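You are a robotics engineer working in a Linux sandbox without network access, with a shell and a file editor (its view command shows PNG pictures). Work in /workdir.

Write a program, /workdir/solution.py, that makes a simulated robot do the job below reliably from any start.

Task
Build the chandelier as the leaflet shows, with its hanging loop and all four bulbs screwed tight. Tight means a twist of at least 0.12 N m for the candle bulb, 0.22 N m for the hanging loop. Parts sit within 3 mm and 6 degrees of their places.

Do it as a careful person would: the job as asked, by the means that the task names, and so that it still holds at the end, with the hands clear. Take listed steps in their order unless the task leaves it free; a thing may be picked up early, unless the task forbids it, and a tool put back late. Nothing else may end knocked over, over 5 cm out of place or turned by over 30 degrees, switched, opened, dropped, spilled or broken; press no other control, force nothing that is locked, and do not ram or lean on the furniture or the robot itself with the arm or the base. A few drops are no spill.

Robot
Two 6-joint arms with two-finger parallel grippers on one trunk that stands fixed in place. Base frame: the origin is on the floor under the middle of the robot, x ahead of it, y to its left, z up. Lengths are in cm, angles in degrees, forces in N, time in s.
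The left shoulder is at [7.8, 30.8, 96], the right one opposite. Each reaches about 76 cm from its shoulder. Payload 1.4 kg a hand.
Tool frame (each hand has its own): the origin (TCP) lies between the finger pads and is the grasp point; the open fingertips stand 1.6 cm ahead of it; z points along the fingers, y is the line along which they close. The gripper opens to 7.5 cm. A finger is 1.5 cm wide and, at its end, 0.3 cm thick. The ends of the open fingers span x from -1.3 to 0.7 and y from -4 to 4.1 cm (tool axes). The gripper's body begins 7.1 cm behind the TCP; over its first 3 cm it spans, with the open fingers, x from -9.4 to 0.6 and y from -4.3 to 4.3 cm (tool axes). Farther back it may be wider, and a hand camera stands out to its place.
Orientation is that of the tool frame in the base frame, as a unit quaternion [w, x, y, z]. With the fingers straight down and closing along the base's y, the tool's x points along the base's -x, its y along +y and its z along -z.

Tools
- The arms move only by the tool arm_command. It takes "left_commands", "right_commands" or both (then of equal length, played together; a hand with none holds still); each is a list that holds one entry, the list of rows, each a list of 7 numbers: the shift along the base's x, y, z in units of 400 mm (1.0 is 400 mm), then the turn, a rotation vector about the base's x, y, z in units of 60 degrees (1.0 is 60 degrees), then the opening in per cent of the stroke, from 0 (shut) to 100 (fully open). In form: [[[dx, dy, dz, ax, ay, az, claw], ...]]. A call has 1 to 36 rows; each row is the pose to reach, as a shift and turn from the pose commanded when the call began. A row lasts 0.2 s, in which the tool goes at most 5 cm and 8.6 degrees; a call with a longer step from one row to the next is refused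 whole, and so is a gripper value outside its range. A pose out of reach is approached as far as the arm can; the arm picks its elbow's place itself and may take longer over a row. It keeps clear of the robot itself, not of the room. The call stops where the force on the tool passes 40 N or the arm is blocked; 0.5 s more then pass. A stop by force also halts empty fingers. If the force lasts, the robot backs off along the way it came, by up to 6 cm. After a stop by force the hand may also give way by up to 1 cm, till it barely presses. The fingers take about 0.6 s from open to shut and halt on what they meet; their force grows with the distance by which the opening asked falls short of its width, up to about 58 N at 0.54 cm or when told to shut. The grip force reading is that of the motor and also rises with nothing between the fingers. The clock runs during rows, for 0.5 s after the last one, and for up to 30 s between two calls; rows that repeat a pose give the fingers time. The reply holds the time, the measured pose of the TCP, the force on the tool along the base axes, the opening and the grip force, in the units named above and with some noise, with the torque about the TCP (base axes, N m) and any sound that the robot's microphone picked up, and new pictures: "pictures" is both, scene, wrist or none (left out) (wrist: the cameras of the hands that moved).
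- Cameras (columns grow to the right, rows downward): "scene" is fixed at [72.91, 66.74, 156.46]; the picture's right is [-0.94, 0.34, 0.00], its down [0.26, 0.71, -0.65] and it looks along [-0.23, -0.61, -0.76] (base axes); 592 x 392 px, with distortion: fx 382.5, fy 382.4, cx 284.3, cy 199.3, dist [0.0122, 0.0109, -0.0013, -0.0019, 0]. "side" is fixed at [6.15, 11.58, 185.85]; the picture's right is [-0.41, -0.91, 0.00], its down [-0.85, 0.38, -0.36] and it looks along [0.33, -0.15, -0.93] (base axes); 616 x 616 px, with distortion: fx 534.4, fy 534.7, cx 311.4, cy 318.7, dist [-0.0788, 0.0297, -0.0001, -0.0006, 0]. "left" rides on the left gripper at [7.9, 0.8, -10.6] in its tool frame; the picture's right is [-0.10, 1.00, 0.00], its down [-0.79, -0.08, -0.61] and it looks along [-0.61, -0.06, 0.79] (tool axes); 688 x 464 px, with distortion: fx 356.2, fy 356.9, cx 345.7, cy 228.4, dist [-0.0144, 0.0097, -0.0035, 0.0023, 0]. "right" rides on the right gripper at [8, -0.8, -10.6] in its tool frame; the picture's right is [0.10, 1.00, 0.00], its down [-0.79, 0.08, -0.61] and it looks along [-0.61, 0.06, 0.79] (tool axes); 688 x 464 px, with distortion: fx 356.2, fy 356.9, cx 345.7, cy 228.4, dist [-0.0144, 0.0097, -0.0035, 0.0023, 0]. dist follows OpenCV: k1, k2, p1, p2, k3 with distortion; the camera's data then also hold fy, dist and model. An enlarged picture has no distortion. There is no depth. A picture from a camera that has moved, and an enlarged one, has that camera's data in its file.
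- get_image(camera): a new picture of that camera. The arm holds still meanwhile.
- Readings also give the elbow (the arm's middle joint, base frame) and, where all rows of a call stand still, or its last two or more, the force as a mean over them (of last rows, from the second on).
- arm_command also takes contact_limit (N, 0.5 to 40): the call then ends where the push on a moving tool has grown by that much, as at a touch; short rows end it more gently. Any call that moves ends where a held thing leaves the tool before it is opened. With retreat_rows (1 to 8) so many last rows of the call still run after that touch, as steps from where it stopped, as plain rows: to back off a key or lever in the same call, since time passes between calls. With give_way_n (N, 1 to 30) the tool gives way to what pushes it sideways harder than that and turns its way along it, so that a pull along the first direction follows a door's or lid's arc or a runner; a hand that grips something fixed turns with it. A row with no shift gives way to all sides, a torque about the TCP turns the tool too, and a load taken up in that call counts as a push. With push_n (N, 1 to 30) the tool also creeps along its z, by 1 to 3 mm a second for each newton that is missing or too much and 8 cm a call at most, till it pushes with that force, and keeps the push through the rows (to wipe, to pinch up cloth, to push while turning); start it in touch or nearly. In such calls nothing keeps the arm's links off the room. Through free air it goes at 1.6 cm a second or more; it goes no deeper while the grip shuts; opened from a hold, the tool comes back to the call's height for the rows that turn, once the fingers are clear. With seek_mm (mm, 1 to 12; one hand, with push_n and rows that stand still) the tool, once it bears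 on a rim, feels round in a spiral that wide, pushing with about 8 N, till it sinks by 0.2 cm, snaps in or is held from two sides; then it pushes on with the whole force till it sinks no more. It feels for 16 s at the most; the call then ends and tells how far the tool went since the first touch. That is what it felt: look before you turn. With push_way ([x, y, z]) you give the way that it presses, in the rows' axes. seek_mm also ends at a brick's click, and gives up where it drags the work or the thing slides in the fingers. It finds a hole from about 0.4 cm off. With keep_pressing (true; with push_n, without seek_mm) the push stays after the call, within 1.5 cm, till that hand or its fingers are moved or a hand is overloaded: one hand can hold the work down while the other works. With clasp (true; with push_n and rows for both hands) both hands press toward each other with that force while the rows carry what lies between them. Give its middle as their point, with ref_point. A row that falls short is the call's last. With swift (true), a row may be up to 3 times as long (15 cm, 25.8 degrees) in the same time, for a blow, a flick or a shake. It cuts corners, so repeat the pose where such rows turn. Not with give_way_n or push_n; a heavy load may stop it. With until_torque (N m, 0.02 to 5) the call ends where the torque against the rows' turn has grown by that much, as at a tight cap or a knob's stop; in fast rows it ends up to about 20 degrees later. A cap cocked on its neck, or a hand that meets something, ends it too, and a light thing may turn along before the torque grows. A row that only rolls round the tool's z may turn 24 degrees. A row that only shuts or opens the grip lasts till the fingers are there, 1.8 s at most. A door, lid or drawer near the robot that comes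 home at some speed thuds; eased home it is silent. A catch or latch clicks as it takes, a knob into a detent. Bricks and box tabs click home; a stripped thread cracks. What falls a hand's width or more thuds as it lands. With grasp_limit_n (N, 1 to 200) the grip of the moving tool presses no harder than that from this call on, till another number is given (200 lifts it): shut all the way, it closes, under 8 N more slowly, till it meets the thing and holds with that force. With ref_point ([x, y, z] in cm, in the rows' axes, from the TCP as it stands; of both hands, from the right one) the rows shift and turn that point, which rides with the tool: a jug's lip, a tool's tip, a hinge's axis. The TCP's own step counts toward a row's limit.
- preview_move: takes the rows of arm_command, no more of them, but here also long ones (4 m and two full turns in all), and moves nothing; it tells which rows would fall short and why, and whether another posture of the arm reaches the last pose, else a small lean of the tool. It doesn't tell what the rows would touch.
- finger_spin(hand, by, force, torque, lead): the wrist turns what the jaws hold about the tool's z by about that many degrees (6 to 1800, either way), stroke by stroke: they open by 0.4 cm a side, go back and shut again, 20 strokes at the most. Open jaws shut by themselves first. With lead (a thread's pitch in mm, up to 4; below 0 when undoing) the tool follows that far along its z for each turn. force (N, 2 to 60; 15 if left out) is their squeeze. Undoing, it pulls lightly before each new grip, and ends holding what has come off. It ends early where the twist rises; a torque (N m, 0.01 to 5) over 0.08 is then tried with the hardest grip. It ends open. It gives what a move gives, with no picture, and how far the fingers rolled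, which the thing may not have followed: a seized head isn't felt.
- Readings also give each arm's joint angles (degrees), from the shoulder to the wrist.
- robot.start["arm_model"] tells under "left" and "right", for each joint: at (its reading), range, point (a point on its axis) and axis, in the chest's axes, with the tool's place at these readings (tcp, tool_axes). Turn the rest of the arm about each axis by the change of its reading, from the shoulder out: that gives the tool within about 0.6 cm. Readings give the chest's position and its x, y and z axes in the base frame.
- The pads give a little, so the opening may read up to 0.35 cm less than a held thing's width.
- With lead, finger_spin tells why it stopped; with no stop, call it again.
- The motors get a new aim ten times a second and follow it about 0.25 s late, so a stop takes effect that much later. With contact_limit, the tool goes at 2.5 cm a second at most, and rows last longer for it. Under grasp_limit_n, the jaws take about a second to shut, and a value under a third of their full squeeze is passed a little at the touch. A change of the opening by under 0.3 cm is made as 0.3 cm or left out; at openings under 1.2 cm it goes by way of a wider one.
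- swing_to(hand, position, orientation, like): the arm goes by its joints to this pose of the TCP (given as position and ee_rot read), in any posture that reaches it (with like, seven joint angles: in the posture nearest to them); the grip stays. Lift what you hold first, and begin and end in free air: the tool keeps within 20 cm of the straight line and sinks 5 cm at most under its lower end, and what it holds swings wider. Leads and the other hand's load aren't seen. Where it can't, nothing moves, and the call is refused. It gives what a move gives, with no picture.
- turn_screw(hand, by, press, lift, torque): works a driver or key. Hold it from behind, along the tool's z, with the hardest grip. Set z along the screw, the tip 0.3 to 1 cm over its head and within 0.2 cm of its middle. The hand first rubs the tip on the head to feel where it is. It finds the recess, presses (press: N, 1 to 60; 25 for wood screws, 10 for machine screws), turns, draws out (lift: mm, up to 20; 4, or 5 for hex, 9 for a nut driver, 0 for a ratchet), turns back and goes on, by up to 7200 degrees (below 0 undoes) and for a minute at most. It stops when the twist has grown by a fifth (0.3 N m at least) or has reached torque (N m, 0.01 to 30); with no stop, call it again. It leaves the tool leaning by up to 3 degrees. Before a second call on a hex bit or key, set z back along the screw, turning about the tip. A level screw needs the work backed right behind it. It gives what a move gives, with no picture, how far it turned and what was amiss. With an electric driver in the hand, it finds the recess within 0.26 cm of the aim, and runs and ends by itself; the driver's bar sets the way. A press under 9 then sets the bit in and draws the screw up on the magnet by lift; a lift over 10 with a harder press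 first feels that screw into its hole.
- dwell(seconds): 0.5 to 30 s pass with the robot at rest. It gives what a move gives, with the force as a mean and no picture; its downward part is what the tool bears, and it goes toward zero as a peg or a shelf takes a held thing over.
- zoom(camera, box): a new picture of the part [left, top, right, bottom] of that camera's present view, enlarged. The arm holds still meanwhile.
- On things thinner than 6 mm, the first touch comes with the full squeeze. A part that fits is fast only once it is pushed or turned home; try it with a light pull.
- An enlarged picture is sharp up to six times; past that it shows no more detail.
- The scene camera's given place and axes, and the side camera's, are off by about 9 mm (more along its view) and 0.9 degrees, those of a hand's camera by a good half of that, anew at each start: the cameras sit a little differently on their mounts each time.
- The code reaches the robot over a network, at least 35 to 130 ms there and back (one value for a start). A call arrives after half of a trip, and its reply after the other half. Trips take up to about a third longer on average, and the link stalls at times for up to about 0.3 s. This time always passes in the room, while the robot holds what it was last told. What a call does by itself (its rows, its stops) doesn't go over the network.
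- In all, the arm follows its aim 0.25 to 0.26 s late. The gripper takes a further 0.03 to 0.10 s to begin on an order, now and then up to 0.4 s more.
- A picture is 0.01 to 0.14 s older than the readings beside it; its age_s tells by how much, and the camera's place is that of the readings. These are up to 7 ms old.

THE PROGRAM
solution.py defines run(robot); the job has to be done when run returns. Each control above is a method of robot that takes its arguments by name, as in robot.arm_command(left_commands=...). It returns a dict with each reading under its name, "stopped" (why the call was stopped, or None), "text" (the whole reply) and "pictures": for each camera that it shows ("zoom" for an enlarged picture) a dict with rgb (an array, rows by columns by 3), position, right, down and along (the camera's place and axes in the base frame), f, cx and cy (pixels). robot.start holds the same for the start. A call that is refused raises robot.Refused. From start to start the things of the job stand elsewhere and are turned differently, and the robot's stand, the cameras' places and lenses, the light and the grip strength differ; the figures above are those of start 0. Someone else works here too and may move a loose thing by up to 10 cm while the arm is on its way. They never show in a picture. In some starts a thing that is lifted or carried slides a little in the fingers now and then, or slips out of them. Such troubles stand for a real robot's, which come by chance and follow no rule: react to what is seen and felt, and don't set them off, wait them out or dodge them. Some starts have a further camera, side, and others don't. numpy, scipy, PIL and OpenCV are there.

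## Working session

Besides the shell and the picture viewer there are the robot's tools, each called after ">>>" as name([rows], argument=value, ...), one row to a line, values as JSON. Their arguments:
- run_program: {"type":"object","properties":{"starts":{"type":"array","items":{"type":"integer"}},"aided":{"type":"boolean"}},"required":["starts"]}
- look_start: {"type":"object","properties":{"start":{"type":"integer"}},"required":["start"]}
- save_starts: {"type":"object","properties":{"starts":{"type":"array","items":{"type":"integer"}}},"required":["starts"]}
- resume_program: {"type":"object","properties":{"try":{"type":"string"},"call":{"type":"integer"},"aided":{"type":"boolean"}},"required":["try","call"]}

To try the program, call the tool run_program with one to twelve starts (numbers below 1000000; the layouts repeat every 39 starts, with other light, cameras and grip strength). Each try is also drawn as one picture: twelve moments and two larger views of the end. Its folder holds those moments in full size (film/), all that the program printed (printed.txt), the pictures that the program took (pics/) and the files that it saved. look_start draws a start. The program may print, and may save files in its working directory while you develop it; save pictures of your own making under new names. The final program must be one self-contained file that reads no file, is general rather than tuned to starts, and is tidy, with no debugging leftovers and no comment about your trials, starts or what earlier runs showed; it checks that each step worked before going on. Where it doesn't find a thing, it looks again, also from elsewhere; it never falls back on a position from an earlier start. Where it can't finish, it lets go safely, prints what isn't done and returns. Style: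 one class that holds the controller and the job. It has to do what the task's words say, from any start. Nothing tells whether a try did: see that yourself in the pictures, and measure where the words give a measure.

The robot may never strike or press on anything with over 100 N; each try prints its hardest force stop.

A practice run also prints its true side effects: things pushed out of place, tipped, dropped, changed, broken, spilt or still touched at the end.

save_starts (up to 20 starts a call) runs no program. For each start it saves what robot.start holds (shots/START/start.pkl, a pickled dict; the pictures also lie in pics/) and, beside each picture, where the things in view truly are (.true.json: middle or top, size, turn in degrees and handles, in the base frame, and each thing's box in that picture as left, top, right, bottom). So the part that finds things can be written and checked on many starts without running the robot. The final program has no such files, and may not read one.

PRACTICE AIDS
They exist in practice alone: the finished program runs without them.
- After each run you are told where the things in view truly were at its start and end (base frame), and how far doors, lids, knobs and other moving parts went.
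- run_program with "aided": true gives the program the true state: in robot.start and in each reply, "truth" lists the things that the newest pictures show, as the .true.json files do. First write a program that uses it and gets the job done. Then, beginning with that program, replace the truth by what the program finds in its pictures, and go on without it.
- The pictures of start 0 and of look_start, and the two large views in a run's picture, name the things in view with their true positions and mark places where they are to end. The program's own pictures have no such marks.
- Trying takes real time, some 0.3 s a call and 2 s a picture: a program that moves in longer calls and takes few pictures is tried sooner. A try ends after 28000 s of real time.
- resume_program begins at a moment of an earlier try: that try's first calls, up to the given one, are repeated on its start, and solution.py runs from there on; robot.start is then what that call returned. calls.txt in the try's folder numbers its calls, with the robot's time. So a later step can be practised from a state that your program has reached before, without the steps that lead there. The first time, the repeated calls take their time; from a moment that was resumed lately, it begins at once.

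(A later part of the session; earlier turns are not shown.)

```bash
cd /workdir; ls; ls src dev runs | head -120; wc -l src/*.py
```

```text
dev
pics
runs
shots
solution.py
src
src_old
start0
dev:
CAL.pkl
P.json
P2.json
__pycache__
base.py
build.py
cal1.pkl
cal1.py
cal1b.pkl
cal2.py
cal3.py
cal4.py
e1.py
e10.py
e11.py
e12.py
e13.py
e14.py
e2.py
e3.py
e4.py
e5.py
e6.py
e7.py
e8.py
e9.py
fr1.py
h1.py
h2.py
h3.py
kin0.py
lag1.py
lag2.py
lag3.py
lib.py
m1.png
m2.png
meas1.pkl
meas1.py
mont.py
sd1.py
shapes0.py
survey.pkl
t1.py
t2.py
t3.py
t4.py
t5.py
t6.py
t7.py
t8.py
v1.py
vis.py

runs:
002_start0
004_start0
005_start0
005_start11
005_start6
006_start0
007_start0
008_start0
009_start0
010_start0
011_start0
012_start0
013_start0
014_start0
015_start0
016_start0
017_start0
018_start0
019_start0
020_start1
020_start13
020_start17
020_start2
020_start3
020_start7
020_start8
020_start9
021_start0

src:
a_geom.py
b_shape.py
c_see.py
d_arm.py
e_parts.py
f_map.py
   73 src/a_geom.py
  184 src/b_shape.py
  191 src/c_see.py
  110 src/d_arm.py
  129 src/e_parts.py
  222 src/f_map.py
  909 total
```

```bash
cd /workdir; cat src/a_geom.py src/b_shape.py src/c_see.py
```

```text
import itertools
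from types import SimpleNamespace as Record

import cv2
import numpy as np
from scipy.spatial import ConvexHull
from scipy.spatial.transform import Rotation

# ---------------------------------------------------------------- poses

X, Y, Z = np.eye(3)
DOWN = np.diag([-1.0, 1.0, -1.0])


def turn(vector):
    """Rotation matrix of a rotation vector in degrees."""
    return cv2.Rodrigues(np.radians(np.asarray(vector, float)))[0]


def turn_of(matrix):
    """Rotation vector in degrees of a rotation matrix."""
    return np.degrees(Rotation.from_matrix(matrix[:3, :3]).as_rotvec())


def pose(place=(0, 0, 0), axes=None):
    result = np.eye(4)
    result[:3, 3] = place
    if axes is not None:
        result[:3, :3] = axes
    return result


def inverse(frame):
    return pose(-frame[:3, :3].T @ frame[:3, 3], frame[:3, :3].T)


def carry(frame, points):
    return np.asarray(points, float) @ frame[:3, :3].T + frame[:3, 3]


def nudge(frame, step):
    """Shift a frame by step[:3] and turn it about its own origin by step[3:], both in outer axes."""
    return pose(frame[:3, 3] + step[:3], turn(step[3:]) @ frame[:3, :3])


def gap(frame, reference):
    """The step that nudges the reference onto the frame."""
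    return np.r_[frame[:3, 3] - reference[:3, 3], turn_of(frame[:3, :3] @ reference[:3, :3].T)]


def length(vector):
    return float(np.linalg.norm(vector))


def unit(vectors):
    vectors = np.asarray(vectors, float)
    return vectors / np.maximum(np.linalg.norm(vectors, axis=-1, keepdims=True), 1e-12)


def heading(vector):
    return float(np.degrees(np.arctan2(vector[1], vector[0])))


def wrap(angle, period=360.0):
    return (angle + period / 2) % period - period / 2


def swing(start, end):
    """The least rotation that takes one direction to another."""
    axis = np.cross(start, end)
    return turn(unit(axis) * np.degrees(np.arctan2(length(axis), np.dot(start, end))))


# ---------------------------------------------------------------- shapes

CELL = 0.025
FIELD_CELL, FIELD_REACH = 0.1, 6.0


def ring(radius, z, count=None):
    """Edge samples (point, tangent, way out of the material) of a circle about z."""
    count = count or int(np.clip(round(radius) * 12 + 24, 28, 84))
    angle = np.arange(count) * 2 * np.pi / count
    out = np.c_[np.cos(angle), np.sin(angle), np.zeros(count)]
    return np.c_[radius * out + z * Z, np.cross(Z, out), out]


def line(start, end, out, count):
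    share = (np.arange(count)[:, None] + 0.7) / (count + 0.4)
    start, end = np.asarray(start, float), np.asarray(end, float)
    return np.c_[start + share * (end - start), np.tile(np.r_[unit(end - start), out], (count, 1))]


def placed(edges, frame):
    return np.c_[carry(frame, edges[:, :3]), edges[:, 3:6] @ frame[:3, :3].T, edges[:, 6:] @ frame[:3, :3].T]


def distance_field(profile):
    """Signed distances from a profile on a grid over (z, r), and the z at which the grid begins."""
    low = profile[:, 1].min() - FIELD_REACH
    z, r = np.mgrid[low:profile[:, 1].max() + FIELD_REACH:FIELD_CELL, 0:profile[:, 0].max() + FIELD_REACH:FIELD_CELL]
    spots = np.stack([r + 1e-6, z + 1e-6], -1)
    distance, inside = np.full(r.shape, FIELD_REACH), np.zeros(r.shape, bool)
    for start, end in zip(profile, np.roll(profile, -1, 0)):
        side, away = end - start, spots - start
        if start[0] + end[0] > 0:
            nearest = np.clip(away @ side / (side @ side), 0, 1)[..., None] * side
            distance = np.minimum(distance, np.linalg.norm(away - nearest, axis=-1))
        if side[1]:
            share = away[..., 1] / side[1]
            inside ^= (share >= 0) & (share < 1) & (away[..., 0] < share * side[0])
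    return np.where(inside, -distance, distance).astype(np.float32), low


def lathe(profile, creases, frame=np.eye(4)):
    """A solid of revolution. Its (r, z) profile runs anticlockwise; creases number its sharp corners."""
    profile = np.array(profile, float)
    sides = np.roll(profile, -1, 0) - profile
    normals = unit(np.c_[sides[:, 1], -sides[:, 0]])
    edges, flanks = [np.zeros((0, 9))], []
    for i in creases:
        edge = ring(*profile[i])
        out = unit(normals[i] + normals[i - 1])
        edge[:, 6:] = out[0] * edge[:, 6:] + out[1] * Z
        edges.append(edge)
    for corner, side, normal in zip(profile, sides, normals):
        if abs(normal[0]) > 0.2 and corner[0] + side[0] / 2 > 1e-6:
            count = int(np.clip(round(length(side) * 3), 1, 24))
            flanks += [np.r_[corner + side * (k + 0.5) / count, normal] for k in range(count)]
    for i in set(range(len(profile))) - set(creases):
        bend = np.degrees(np.arcsin(normals[i - 1, 0] * normals[i, 1] - normals[i - 1, 1] * normals[i, 0]))
        if profile[i, 0] > 0.2 and 6 < bend < 50:
            shares = np.linspace(0, 1, int(bend / 3) + 2)[1:-1]
            flanks += [np.r_[profile[i], unit(normals[i - 1] * (1 - k) + normals[i] * k)] for k in shares]
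    low = profile[:, 1].min() - 2 * CELL
    cells = (profile - [0, low]) / CELL
    mask = np.zeros((int(cells[:, 1].max()) + 4, int(cells[:, 0].max()) + 4), np.uint8)
    cv2.fillPoly(mask, [np.round(cells * 16).astype(np.int32)], 1, shift=4)
    field, field_low = distance_field(profile)
    skin = [ring(r, z, 24)[:, :3] for corner, side in zip(profile, sides)
            for r, z in corner + side * np.arange(0, 1, 1 / np.ceil(length(side)))[:, None]]
    body = Record(frame=frame, back=inverse(frame), flanks=np.array(flanks), low=low, mask=mask > 0,
                  field=field, field_low=field_low)
    return Record(edges=placed(np.vstack(edges), frame), lathes=[body], hulls=[], skin=carry(frame, np.vstack(skin)))


def hull(corners):
    """A convex solid that hides and bumps, without edges to look for."""
    corners = np.array(corners, float)
    planes = ConvexHull(corners).equations
    planes = planes[np.unique(planes.round(4), axis=0, return_index=True)[1]]
    return Record(edges=np.zeros((0, 9)), lathes=[], hulls=[planes], skin=corners)


def box(low, high, spacing=0.4):
    corners = np.array(list(itertools.product(*zip(low, high))), float)
    signs = np.array(list(itertools.product((-1, 1), repeat=3)))
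    edges = []
    for a, b in itertools.combinations(range(8), 2):
        if np.abs(signs[a] - signs[b]).sum() == 2:
            count = int(np.clip(round(length(corners[a] - corners[b]) / spacing), 1, 24))
            edges.append(line(corners[a], corners[b], unit(signs[a] + signs[b]), count))
    edges = np.vstack(edges)
    return Record(edges=edges, lathes=[], hulls=hull(corners).hulls, skin=np.vstack([corners, edges[:, :3]]))


def marks(*edges, frame=np.eye(4)):
    """Edges drawn on a face: the rim of a pocket or a change of colour."""
    return Record(edges=placed(np.vstack(edges), frame), lathes=[], hulls=[], skin=np.zeros((0, 3)))


def union(*pieces):
    """A shape made of pieces, with a thinned set of points on its skin and a ball that holds it."""
    skin = np.vstack([piece.skin for piece in pieces])
    middle = (skin.min(0) + skin.max(0)) / 2
    skin = skin[np.argsort(-np.linalg.norm(skin - middle, axis=1), kind="stable")]
    skin = skin[np.sort(np.unique(np.round((skin - middle) / 1.1), axis=0, return_index=True)[1])]
    return Record(edges=np.vstack([piece.edges for piece in pieces]),
                  lathes=[body for piece in pieces for body in piece.lathes],
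                  hulls=[planes for piece in pieces for planes in piece.hulls],
                  skin=skin, middle=middle, radius=length(skin[0] - middle), aspects={})


def moved(shape, frame):
    back = inverse(frame)
    lathes = [Record(**{**vars(body), "frame": frame @ body.frame, "back": body.back @ back}) for body in shape.lathes]
    return Record(edges=placed(shape.edges, frame), lathes=lathes, hulls=[planes @ back for planes in shape.hulls],
                  skin=carry(frame, shape.skin))


def distance_to(shape, points):
    """How far points in the shape's frame lie outside it, up to the reach of its fields."""
    result = np.full(len(points), FIELD_REACH)
    for planes in shape.hulls:
        result = np.minimum(result, (points @ planes[:, :3].T + planes[:, 3]).max(1))
    for body in shape.lathes:
        local = carry(body.back, points)
        rows, columns = body.field.shape
        column = np.minimum(np.hypot(local[:, 0], local[:, 1]) / FIELD_CELL + 0.5, columns - 1).astype(int)
        row = np.clip((local[:, 2] - body.field_low) / FIELD_CELL + 0.5, 0, rows - 1).astype(int)
        result = np.minimum(result, body.field[row, column])
    return result


def hides(shape, points, eye):
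    """Which points the shape hides from the eye, all in the shape's frame."""
    hidden = np.zeros(len(points), bool)
    for planes in shape.hulls:
        depth = points @ planes[:, :3].T + planes[:, 3]
        rate = (eye - points) @ planes[:, :3].T
        cross = -depth / np.where(np.abs(rate) < 1e-9, 1e-9, rate)
        hidden |= np.where(rate < 0, cross, 0).max(1).clip(0) < np.where(rate >= 0, cross, 1).min(1).clip(None, 1)
    for body in shape.lathes:
        start = carry(body.back, points)
        way = unit(carry(body.back, eye) - start)
        radius, height = body.mask.shape[1] * CELL, body.mask.shape[0] * CELL
        flat = np.maximum((way[:, :2] ** 2).sum(1), 1e-9)
        nearest = -(start[:, :2] * way[:, :2]).sum(1) / flat
        inside = radius ** 2 - ((start[:, :2] + nearest[:, None] * way[:, :2]) ** 2).sum(1)
        half = np.sqrt(np.maximum(inside, 0) / flat)
        slope = np.where(np.abs(way[:, 2]) < 1e-9, 1e-9, way[:, 2])
        ends = np.sort((body.low + np.array([0, height]) - start[:, 2:]) / slope[:, None], 1)
        enter = np.maximum(np.maximum(nearest - half, ends[:, 0]), 0)
        leave = np.minimum(nearest + half, ends[:, 1])
        some = np.flatnonzero((leave > enter) & ~hidden)
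        along = enter[some, None] + (leave - enter)[some, None] * np.linspace(0.01, 0.99, 40)
        probe = start[some, None] + along[..., None] * way[some, None]
        column = np.minimum(np.hypot(probe[..., 0], probe[..., 1]) / CELL + 0.5, body.mask.shape[1] - 1).astype(int)
        row = np.clip((probe[..., 2] - body.low) / CELL + 0.5, 0, body.mask.shape[0] - 1).astype(int)
        hidden[some] = body.mask[row, column].any(1)
    return hidden


def contour(shape, eye):
    """Points on the shape's edges and outline, the normals of their planes of sight, and which are seen."""
    edges = shape.edges
    points, outs = [edges[:, :3]], [edges[:, 6:]]
    normals = [unit(np.cross(edges[:, 3:6], edges[:, :3] - eye))]
    valid = [np.ones(len(edges), bool)]
    for body in shape.lathes:
        local = carry(body.back, eye)
        r, z, nr, nz = body.flanks.T
        cosine = (nr * r - nz * (local[2] - z)) / (nr * max(length(local[:2]), 1e-6))
        for sign in (1, -1):
            angle = np.arctan2(local[1], local[0]) + sign * np.arccos(np.clip(cosine, -1, 1))
            c, s = np.cos(angle), np.sin(angle)
            normal = np.c_[nr * c, nr * s, nz] @ body.frame[:3, :3].T
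            points.append(carry(body.frame, np.c_[r * c, r * s, z]))
            normals.append(normal)
            outs.append(normal)
            valid.append(np.abs(cosine) < 0.98)
    points, normals, outs, valid = map(np.concatenate, (points, normals, outs, valid))
    normals *= np.where((normals * outs).sum(1) < 0, -1, 1)[:, None]
    valid[valid] = ~hides(shape, (points + 0.05 * outs)[valid], eye)
    return points, normals, valid


# ---------------------------------------------------------------- pictures

CHANNELS = np.array([[0.33, 0.45, 0.22], [0.9, -0.9, 0.0], [0.4, 0.4, -0.8]], np.float32)
FINE = (0.25, 0.2, 0.15, 0.1, 0.1, 0.06, 0.06, 0.04, 0.04)


def view_of(picture):
    """A picture as an ideal pinhole view."""
    rgb = picture["rgb"]
    f, cx, cy = picture["f"], picture["cx"], picture["cy"]
    if picture.get("dist") is not None:
        lens = np.array([[f, 0, cx], [0, picture.get("fy", f), cy], [0, 0, 1]])
        ideal = np.array([[f, 0, cx], [0, f, cy], [0, 0, 1]])
        maps = cv2.initUndistortRectifyMap(lens, np.array(picture["dist"], float), None, ideal,
                                           rgb.shape[1::-1], cv2.CV_32FC1)
        rgb = cv2.remap(rgb, *maps, cv2.INTER_CUBIC, borderMode=cv2.BORDER_REPLICATE)
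    u, _, v = np.linalg.svd(np.array([picture["right"], picture["down"], picture["along"]], float).T)
    return Record(rgb=rgb, f=f, centre=np.array([cx, cy]), size=np.array(rgb.shape[1::-1]),
                  frame=pose(picture["position"], u @ v), blockers=[], maps={})


def project(view, points):
    """Pixels and depths of points."""
    local = carry(inverse(view.frame), points)
    depth = np.maximum(local[..., 2], 0.5)
    return view.centre + view.f * local[..., :2] / depth[..., None], local[..., 2]


def in_sight(view, points, own=None, border=4):
    """Which points lie in the picture and behind none of the view's blockers."""
    pixels, depth = project(view, points)
    seen = (depth > 2) & (pixels > border).all(1) & (pixels < view.size - 1 - border).all(1)
    eye = view.frame[:3, 3]
    rays = unit(points - eye)
    for blocker in view.blockers:
        if blocker is not own:
            middle = carry(blocker.frame, blocker.shape.middle) - eye
            near = seen & (middle @ middle - (rays @ middle) ** 2 < blocker.shape.radius ** 2)
            if near.any():
                back = inverse(blocker.frame)
                seen[near] = ~hides(blocker.shape, carry(back, points[near]), carry(back, eye))
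    return seen


def outline(view, shape, frame, own=None):
    """The visible edge samples of a shape at a pose: their places in the shape, pixels and normals."""
    points, normals, valid = contour(shape, carry(inverse(frame), view.frame[:3, 3]))
    whole = valid.sum()
    valid[valid] = in_sight(view, carry(frame, points[valid]), own)
    pixels, depth = project(view, carry(frame, points[valid]))
    across = unit((normals[valid] @ frame[:3, :3].T @ view.frame[:3, :3])[:, :2])
    return Record(points=points[valid], pixels=pixels, across=across, share=len(pixels) / max(whole, 1),
                  scale=view.f / depth.mean() if len(depth) else 1.0)


def sample(image, pixels, border=cv2.BORDER_REPLICATE):
    pixels = np.asarray(pixels, np.float32)
    return cv2.remap(image, pixels, None, cv2.INTER_LINEAR, borderMode=border)


def tones(view, sigma=0.5):
    """The picture in lightness and two colour differences, blurred by about sigma pixels."""
    level = int(round(np.log2(max(sigma, 0.5))))
    if level not in view.maps:
        blurred = cv2.GaussianBlur(view.rgb.astype(np.float32), (0, 0), np.hypot(0.8, 2.0 ** level * (level >= 0)))
        view.maps[level] = cv2.transform(blurred, CHANNELS)
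    return view.maps[level]


def snap(view, drawn, reach):
    """For each drawn sample, the offset to the likeliest edge within reach (pixels) and its weight (0 to 1)."""
    stride = max(0.5, reach / 10)
    count = int(np.ceil(reach / stride)) + 2
    offsets = np.arange(-count, count + 1) * stride
    image = tones(view, stride * 0.9)
    pixels = drawn.pixels[:, None] + offsets[None, :, None] * drawn.across[:, None]
    along = (drawn.across @ [[0, 1], [-1, 0]])[:, None] * max(1.5, stride * 1.5)
    profile = (sample(image, pixels) + sample(image, pixels + along) + sample(image, pixels - along)) / 3
    slope = np.linalg.norm(profile[:, 2:] - profile[:, :-2], axis=2) / (2 * stride)
    clear = slope * max(1.0, stride) / (profile[:, 1:-1, 0] + 40) / 0.02
    clear = clear ** 2 / (1 + clear ** 2)
    middle = slope[:, 1:-1]
    peaks = (middle >= slope[:, 2:]) & (middle > slope[:, :-2])
    nearness = np.exp(-0.5 * (offsets[2:-2] / (0.6 * reach)) ** 2)
    best = (peaks * np.sqrt(middle) * clear[:, 1:-1] * nearness).argmax(1)
    rows = np.arange(len(best))
    before, at, after = slope[rows, best], slope[rows, best + 1], slope[rows, best + 2]
    fraction = np.clip(0.5 * (before - after) / np.minimum(before - 2 * at + after, -1e-6), -0.5, 0.5)
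    offset = offsets[best + 2] + fraction * stride
    return offset, clear[rows, best + 1] * peaks[rows, best] / (1 + (offset / (0.4 * reach)) ** 2) ** 2


def edge_field(view, shrink):
    """For each pixel of the shrunken picture: how clear an edge it has, and its direction as a doubled angle."""
    key = ("edges", shrink)
    if key not in view.maps:
        image = tones(view)
        if shrink > 1:
            image = cv2.resize(image, None, fx=1 / shrink, fy=1 / shrink, interpolation=cv2.INTER_AREA)
        dx, dy = (cv2.Sobel(image, cv2.CV_32F, k, 1 - k) / 8 / (image[..., :1] + 40) for k in (1, 0))
        xx, xy, yy = (cv2.transform(product, np.ones((1, 3))) for product in (dx * dx, dx * dy, dy * dy))
        clear = 1 / (xx + yy + 0.025 ** 2)
        view.maps[key] = np.dstack([(xx + yy) * clear, (xx - yy) * clear, 2 * xy * clear, np.ones_like(xx)])
    return view.maps[key]


def match(field, shrink, pixels, across):
    """How well edges with these normals agree with an edge field at the pixels, and whether they are in sight."""
    clear, cosine, sine, seen = cv2.split(sample(field, (pixels + 0.5) / shrink - 0.5, cv2.BORDER_CONSTANT))
    x, y = across.astype(np.float32).T
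    agree = 0.5 + 0.5 * (cosine * (x * x - y * y) + sine * (2 * x * y)) / (clear + 1e-6)
    agree *= agree
    return clear * (agree * agree - 0.27) / 0.73, seen


def support(view, drawn):
    """How well the picture bears out an outline, from about 0 to 1."""
    if len(drawn.pixels) < 6:
        return 0.0
    shrink = max(1, int(drawn.scale / 16))
    return float(match(edge_field(view, shrink), shrink, drawn.pixels[None], drawn.across)[0].mean())


def slide(view, drawn, reach, shrink):
    """The shift in pixels that lays the drawn edges best on the picture's, and how well."""
    count = int(np.ceil(reach / shrink))
    shifts = np.mgrid[-count:count + 1, -count:count + 1].reshape(2, -1).T.astype(np.float32)
    some = np.linspace(0, len(drawn.pixels) - 1, min(len(drawn.pixels), 200)).astype(int)
    pixels = drawn.pixels[some].astype(np.float32) + shifts[:, None] * shrink
    score = match(edge_field(view, shrink), shrink, pixels, drawn.across[some])[0].mean(1)
    score *= 1 - 0.2 * (shifts ** 2).sum(1) / count ** 2
    return shifts[score.argmax()] * float(shrink), float(score.max())


def leverage(view, points, across, pivot):
    """How far the samples move along their normals (pixels) for a nudge about the pivot."""
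    local = carry(inverse(view.frame), points)
    pull = np.c_[across, -(across * local[:, :2]).sum(1) / local[:, 2]] * (view.f / local[:, 2:])
    pull = pull @ view.frame[:3, :3].T
    return np.c_[pull, np.radians(np.cross(points - pivot, pull))]


def fit(views, shape, frame, spread, reaches=FINE, own=None):
    """Nudge a shape, within the spread of each coordinate, till its outline lies on the views' edges."""
    prior, start = np.diag(np.array(spread, float) ** -2), frame
    for reach in reaches:
        stiffness, pull = prior.copy(), -prior @ gap(frame, start)
        for view in views:
            drawn = outline(view, shape, frame, own)
            if len(drawn.pixels) >= 6:
                pixels = max(1.5, reach * drawn.scale)
                offset, weight = snap(view, drawn, pixels)
                lever = leverage(view, carry(frame, drawn.points), drawn.across, frame[:3, 3])
                weighted = lever.T * weight / (0.8 * pixels) ** 2
                stiffness, pull = stiffness + weighted @ lever, pull + weighted @ offset
        frame = nudge(frame, np.linalg.solve(stiffness, pull))
    return frame


def aspect(shape, eye):
    """A few samples of the shape's outline as seen from about this direction."""
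    key = tuple(np.round(unit(eye - shape.middle) * 6).astype(int))
    if key not in shape.aspects:
        points, normals, valid = contour(shape, shape.middle + unit(key) * max(40, 2 * shape.radius))
        some = np.flatnonzero(valid)
        some = some[np.linspace(0, len(some) - 1, min(len(some), 48)).astype(int)]
        shape.aspects[key] = np.array([points[some], normals[some]], np.float32)
    return shape.aspects[key]


def evidence(view, field, shrink, shape, frame, shifts):
    """For each shift of a shape's pose: the support in an edge field and the share of its outline in sight."""
    points, normals = aspect(shape, carry(inverse(frame), view.frame[:3, 3]))
    seen = inverse(view.frame) @ frame
    local, moves = carry(seen, points).astype(np.float32), (shifts @ view.frame[:3, :3]).astype(np.float32)
    zoom = np.float32(view.f) / np.maximum(local[:, 2] + moves[:, 2:], 1)
    pixels = np.dstack([(local[:, k] + moves[:, k:k + 1]) * zoom + np.float32(view.centre[k]) for k in (0, 1)])
    value, sight = match(field, shrink, pixels, unit((normals @ seen[:3, :3].T)[:, :2]))
    return value.mean(1), sight.mean(1)


def wood(view):
    """For each pixel of the picture shrunk by four, whether it has the warm colour of the table."""
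    if "wood" not in view.maps:
        red, _, blue = cv2.split(cv2.resize(view.rgb, None, fx=0.25, fy=0.25, interpolation=cv2.INTER_AREA) + 1e-3)
        warmth = (red - blue) / red * (red > 45)
        warm = warmth[warmth > 0.25]
        view.maps["wood"] = (warmth > (np.median(warm) - 0.12 if len(warm) else 0.25)).astype(np.float32)
    return view.maps["wood"]
```

```bash
cd /workdir; cat src/d_arm.py src/e_parts.py
```

```text
# ---------------------------------------------------------------- the arms

SIDE = {"left": 1, "right": -1}
OTHER = {"left": "right", "right": "left"}
LOWEST = np.array([-148.0, -88.0, 24.0, -88.0, 2.0, -118.0])
HIGHEST = np.array([173.0, 118.0, 175.0, 88.0, 178.0, 118.0])
UPPER_ARM, FOREARM, WRIST, HAND = 26.4, np.array([24.5, 0.0, 6.0]), 7.41, np.array([4.4, 0.0, 16.62])
STROKE = 7.5
# The errors of an arm: joint zeros (6), shift (3) and tilt (2) of its foot, sag of the pitch joints (3),
# play of the first joint, shift (3) and turn (3) of the camera on its mount.
ERROR_MEAN = np.r_[np.zeros(11), 0.04, 0.1, 0.2, 0.135, np.zeros(6)]
ERROR_SPREAD = np.r_[0.5, 0.8, 1.2, 1.8, 1.4, 2.2, 0.8, 0.4, 0.5, 0.5, 1.2, 0.03, 0.1, 0.2, 0.02,
                     0.45, 0.45, 0.45, 0.35, 0.35, 0.35]


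def about(axis, angles):
    """Rotation matrices about the x (0), y (1) or z (2) axis for an array of angles."""
    angles = np.radians(np.asarray(angles, float))
    result = np.zeros(angles.shape + (3, 3))
    i, j = (axis + 1) % 3, (axis + 2) % 3
    result[..., axis, axis] = 1
    result[..., i, i] = result[..., j, j] = np.cos(angles)
    result[..., j, i] = np.sin(angles)
    result[..., i, j] = -np.sin(angles)
    return result


def poses(places, axes):
    places, axes = np.asarray(places, float), np.asarray(axes, float)
    result = np.zeros(np.broadcast_shapes(places.shape[:-1], axes.shape[:-2]) + (4, 4))
    result[..., :3, :3], result[..., :3, 3], result[..., 3, 3] = axes, places, 1
    return result


def foot(hand):
    return np.array([6.0, 30.0 * SIDE[hand], 96.0])


def links(hand, joints):
    """The frames of upper arm, forearm, wrist and tool for joint angles (any leading dimensions)."""
    q = np.moveaxis(np.asarray(joints, float), -1, 0)
    side = SIDE[hand]
    slew = about(2, -side * q[0])
    upper = slew @ about(1, q[1])
    fore = upper @ about(1, q[2] - 90)
    wrist = fore @ about(1, q[3] - 90)
    tool = wrist @ about(0, side * (q[4] - 90)) @ about(2, side * q[5]) @ DOWN
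    shoulder = foot(hand) + 2.0 * slew[..., 0]
    elbow = shoulder + UPPER_ARM * upper[..., 2]
    pitch = elbow + fore @ FOREARM
    knuckle = pitch - WRIST * wrist[..., 2]
    return poses(shoulder, upper), poses(elbow, fore), poses(pitch, wrist), poses(knuckle + tool @ HAND, tool)


def joints_for(hand, tool):
    """Joint angles for tool poses; past the arm's reach the elbow's angle falls below its range."""
    side = SIDE[hand]
    knuckle = tool[..., :3, 3] - tool[..., :3, :3] @ HAND - foot(hand)
    slew = np.degrees(np.arctan2(knuckle[..., 1], knuckle[..., 0]))
    local = about(2, -slew) @ tool[..., :3, :3] @ DOWN
    pitch = np.arctan2(local[..., 0, 2], local[..., 2, 2])
    yaw = -np.arcsin(np.clip(local[..., 1, 2], -1, 1))
    roll = np.arctan2(local[..., 1, 0], local[..., 1, 1])
    out = np.hypot(knuckle[..., 0], knuckle[..., 1]) - 2.0 + WRIST * np.sin(pitch)
    up = knuckle[..., 2] + WRIST * np.cos(pitch)
    span = np.hypot(out, up)
    cosine = (UPPER_ARM ** 2 + span ** 2 - FOREARM @ FOREARM) / (2 * UPPER_ARM * span)
    lean = np.arctan2(out, up) - np.arccos(np.clip(cosine, -1, 1))
    fore = np.arctan2(FOREARM[2], FOREARM[0]) - np.arctan2(up - UPPER_ARM * np.cos(lean), out - UPPER_ARM * np.sin(lean))
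    angles = np.degrees([lean, fore - lean, pitch - fore, side * yaw, side * roll])
    return np.stack([-side * slew, angles[0], wrap(angles[1]) + 90, wrap(angles[2] + 90), angles[3] + 90, angles[4]], -1)


def joint_room(joints):
    return np.minimum(joints - LOWEST, HIGHEST - joints).min(-1)


def joint_errors(hand, joints, errors, play):
    """How far the joints truly stand from their readings."""
    upper, fore, wrist, tool = links(hand, joints)
    places = [frame[..., :3, 3] for frame in (upper, fore, wrist)] + [tool[..., :3, 3] - tool[..., :3, :3] @ (HAND - 3 * Z)]
    out = [(place * about(2, -SIDE[hand] * joints[..., 0])[..., 0]).sum(-1) * 0.098 for place in places]
    masses = [(1.4, (out[0] + out[1]) / 2), (0.9, (out[1] + out[2]) / 2), (0.4, out[2]), (0.9, out[3])]
    result = np.zeros(np.shape(joints)) + errors[:6]
    result[..., 0] -= errors[14] * play
    for k, first in enumerate((0, 1, 3)):
        result[..., k + 1] += errors[11 + k] * sum(mass * (place - out[k]) for mass, place in masses[first:])
    return result


def foot_error(hand, errors):
    return nudge(pose(foot(hand)), np.r_[errors[6:11], 0]) @ pose(-foot(hand))


def true_tool(hand, joints, errors, play=0.0):
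    """Where the tool truly is at these joint readings."""
    return foot_error(hand, errors) @ links(hand, joints + joint_errors(hand, joints, errors, play))[3]


def readings_for(hand, tool, errors, play=0.0):
    """The joint readings at which the tool truly has these poses."""
    joints = joints_for(hand, inverse(foot_error(hand, errors)) @ tool)
    return joints - joint_errors(hand, joints - errors[:6], errors, play)


def aim(yaw, tilt=0.0, lean=0.0):
    """Tool axes: fingers down, tilted forward along the heading yaw, and leant about that heading."""
    return about(2, yaw) @ about(0, lean) @ about(1, -np.asarray(tilt)) @ DOWN


# ---------------------------------------------------------------- the kit

TABLE = 74.0
ON_TABLE = (1.0, 1.0, 0.01, 0.02, 0.02, 10.0)
HUB_TOP, STEM_TOP, SLOT_AT = 3.56, 18.4, 3.0
TUBE_AT, TUBE_TOP, TENON_FOOT = 9.6, 12.2, 1.5
RACK_TOP, RACK_PITCH, BLOCK_TOP, BLOCK_HOLE_AT = 0.6, 5.2, 1.7, 3.2
PIN = 1.39


def lying(along, height, dip, roll=0.0):
    """The rest of a part on its side: the point along its axis lies at this height and the axis dips toward x."""
    return pose(height * Z, turn(Y * (90 + dip)) @ turn(Z * roll)) @ pose(-along * Z)


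def upturned(height):
    return pose(height * Z, turn(X * 180))


def kind(name, count, shape, rests, period=0, grips=(), squeeze=40, fallen=(), tone=(0.0, 9.0)):
    """A sort of thing. It looks the same when turned about its z by the period, or by any angle if that is 0.

    It is found in one of its rests, or in a fallen one after a mishap. A grip is the point on an upright axis
    where the pads meet it, how far ahead of the TCP that lies, and its width there. The tone bounds its lightness
    as a share of the table's.
    """
    return Record(name=name, count=count, shape=shape, rests=rests, period=period, grips=grips, squeeze=squeeze,
                  fallen=list(fallen), tone=tone)


def hub_shape():
    corners = [(SLOT_AT + 1.03 * a, 0.63 * b, HUB_TOP) for a, b in ((-1, -1), (1, -1), (1, 1), (-1, 1))]
    slot = [line(corners[k - 1], corners[k], Z, 8 if k % 2 else 5) for k in range(4)]
    return union(lathe([(0, 0), (5.17, 0), (5.17, HUB_TOP), (0, HUB_TOP)], [1, 2]),
                 lathe([(0, HUB_TOP), (0.49, HUB_TOP), (0.49, STEM_TOP), (0, STEM_TOP)], [2]),
                 *[marks(*slot, frame=pose(axes=turn(Z * 90 * k))) for k in range(4)])


def arm_shape():
    tube = pose(TUBE_AT * X)
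    profile = [(0, 0), (0.88, 0), (0.88, 5.17), (1.35, 5.17), (1.35, 5.57), (0.88, 5.57), (0.88, TUBE_TOP),
               (0.62, TUBE_TOP), (0.62, 10.9), (0, 10.9)]
    return union(lathe(profile, [1, 3, 4, 5, 6, 7], tube), marks(ring(0.88, 10.6), frame=tube),
                 box((-0.95, -0.575, 3.65), (TUBE_AT, 0.575, 4.75)), box((-1.0, -0.57, TENON_FOOT), (1.0, 0.57, 3.65)))


def loop_shape():
    angles = np.radians(np.arange(15, 360, 30))
    return union(lathe([(0.55, 0), (1.39, 0), (1.39, 2.0), (0, 2.0), (0, 1.3), (0.55, 1.3)], [0, 1, 2]),
                 lathe(np.c_[1.55 + 0.4 * np.cos(angles), 0.4 * np.sin(angles)], [], pose(3.6 * Z, turn(X * 90))))


def block_shape():
    hole = ring(0.67, BLOCK_TOP)
    hole[:, 6:] = Z
    return union(box((-5.5, -5.5, 0), (5.5, 5.5, BLOCK_TOP)),
                 *[marks(hole, frame=pose(turn(Z * 90 * k) @ (X + Y) * BLOCK_HOLE_AT)) for k in range(4)])


def rack_shape():
    pockets = [hull(list(itertools.product((-1.8, 1.8), (y - 1.4, y + 1.4), (0, 3.0))))
               for y in (np.arange(4) - 1.5) * RACK_PITCH]
    return union(box((-2.5, -10.3, 0), (10.8, 10.3, RACK_TOP)), *pockets)


STANDING = [np.eye(4)]
HUB = kind("hub", 1, hub_shape(), STANDING, 90, [((0, 0, z), 0.0, 0.98) for z in (9.0, 13.0, 15.5)], 200)
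ARM = kind("arm", 4, arm_shape(), [pose(RACK_TOP * Z - 5 * X)], 360,
           [((TUBE_AT, 0, 10.2), 0.0, 1.76), ((TUBE_AT, 0, 11.0), 0.3, 1.76)], 200)
COVER = kind("hub cover", 1, union(lathe([(0.57, 0), (4.39, 0), (4.39, 0.39), (1.6, 1.3), (1.6, 3.0), (0.57, 3.0)],
                                         [1, 2, 3, 4, 5])), STANDING, 0, [((0, 0, 2.4), 0.7, 3.2)])
COLUMN = kind("oak column", 1, union(lathe([(0.57, 0), (1.21, 0), (1.74, 1.46), (2.0, 2.92), (1.61, 5.36), (1.2, 7.8),
                                            (0.57, 7.8)], [0, 1, 5, 6])), STANDING, 0, [((0, 0, 2.92), 0.2, 4.0)],
              fallen=[lying(2.92, 2.0, 9.0)])
COLLAR = kind("brass collar", 1, union(lathe([(0.57, 0), (1.8, 0), (1.8, 1.09), (0.9, 1.6), (0.57, 1.6)], [0, 1, 2, 4])),
              STANDING, 0, [((0, 0, 0.9), 0.9, 3.6), ((0, 0, 1.1), 1.0, 3.6)])
LOOP = kind("hanging loop", 1, loop_shape(), [lying(2.5, 1.14, 15.0, 90.0)], 180, [((0, 0, 1.0), 0.5, 2.78)],
            fallen=STANDING, tone=(0.0, 0.58))
CUP = kind("candle cup", 4, union(lathe([(0.97, 0), (2.32, 0), (2.65, 0.75), (2.65, 1.7), (2.34, 1.7), (2.34, 1.2),
                                         (0.97, 1.2)], [0, 1, 3, 4, 5, 6])), STANDING, 0, [((0, 0, 1.3), 0.7, 5.3)])
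SLEEVE = kind("candle sleeve", 4, union(lathe([(0.97, 0), (1.25, 0), (1.25, 5.2), (0.97, 5.2)], [0, 1, 2, 3])),
              STANDING, 0, [((0, 0, 3.0), 0.0, 2.5)], 20, fallen=[lying(2.6, 1.25, 0.0)])
BULB = kind("candle bulb", 4, union(lathe([(0, 0), (0.5, 0), (0.5, PIN), (0.9, PIN), (1.455, 2.78), (1.67, 4.0),
                                           (1.62, 5.2), (1.31, 6.5), (0.77, 8.0), (0.15, 9.1), (0, 9.1)], [1, 2, 3])),
            [lying(4.5, 1.7, 2.0), pose((BLOCK_TOP - PIN) * Z)], 0, [((0, 0, 4.4), 0.4, 3.34)], 20, tone=(1.0, 9.0))
BLOCK = kind("bulb block", 1, block_shape(), STANDING, 90)
RACK = kind("rack", 1, rack_shape(), STANDING, 360)
RACK_PLACES = [pose([0, (k - 1.5) * RACK_PITCH, RACK_TOP]) for k in range(4)]
FULL_RACK = kind("rack of arms", 1, union(RACK.shape, *[moved(ARM.shape, place) for place in RACK_PLACES]),
                 [pose(-5 * X)], 360)
LEAFLET = kind("leaflet", 1, union(box((0, -21.1, 0), (0.3, 21.1, 31.4), 1.5)), [pose(0.2 * Z, turn(Y * 30))], 360)
AT_START = (HUB, FULL_RACK, COVER, COLUMN, COLLAR, LOOP, CUP, SLEEVE, BULB, BLOCK)


def thing(sort, frame):
    return Record(kind=sort, shape=sort.shape, frame=frame, fitted=False, rating=0.0)


def middle_of(item):
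    return carry(item.frame, item.shape.middle)


def overlap(one, other):
    """How deep two things lie in each other; below zero, about how far they are apart."""
    if length(middle_of(one) - middle_of(other)) > one.shape.radius + other.shape.radius + FIELD_REACH:
        return -FIELD_REACH
    return -min(distance_to(b.shape, carry(inverse(b.frame) @ a.frame, np.vstack([a.shape.skin, a.shape.middle]))).min()
                for a, b in ((one, other), (other, one)))


def is_round(sort, frame):
    """Whether turning the thing about the vertical changes nothing."""
    return not sort.period and abs(frame[2, 2]) > 0.95


# ---------------------------------------------------------------- the hands

LENS = Record(f=356.2, centre=np.array([345.7, 228.4]), size=np.array([688, 464]))
MOUNT = {"left": pose([7.952, 0.755, -10.654], turn([-28.4, -31.38, 91.76])),
         "right": pose([7.961, -0.774, -10.623], turn([-30.57, -27.7, 81.11]))}


def hand_shape(opening):
    """What the hand hides from its own camera."""
    finger = np.array([(-0.8, 0, 1.7), (0.9, 0, 1.7), (0.9, 0.7, 1.7), (-0.8, 0.7, 1.7), (0.9, 0, -7), (0.9, 3.3, -7),
                       (-9.5, 0, -5.3), (-9.5, 3, -5.3), (0.9, 1.2, -1.3)]) + (opening / 2 - 0.15) * Y
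    return union(hull(finger), hull(finger * (1, -1, 1)), hull(list(itertools.product((-9.6, 0.8), (-7, 7), (-6.3, -12)))))
```

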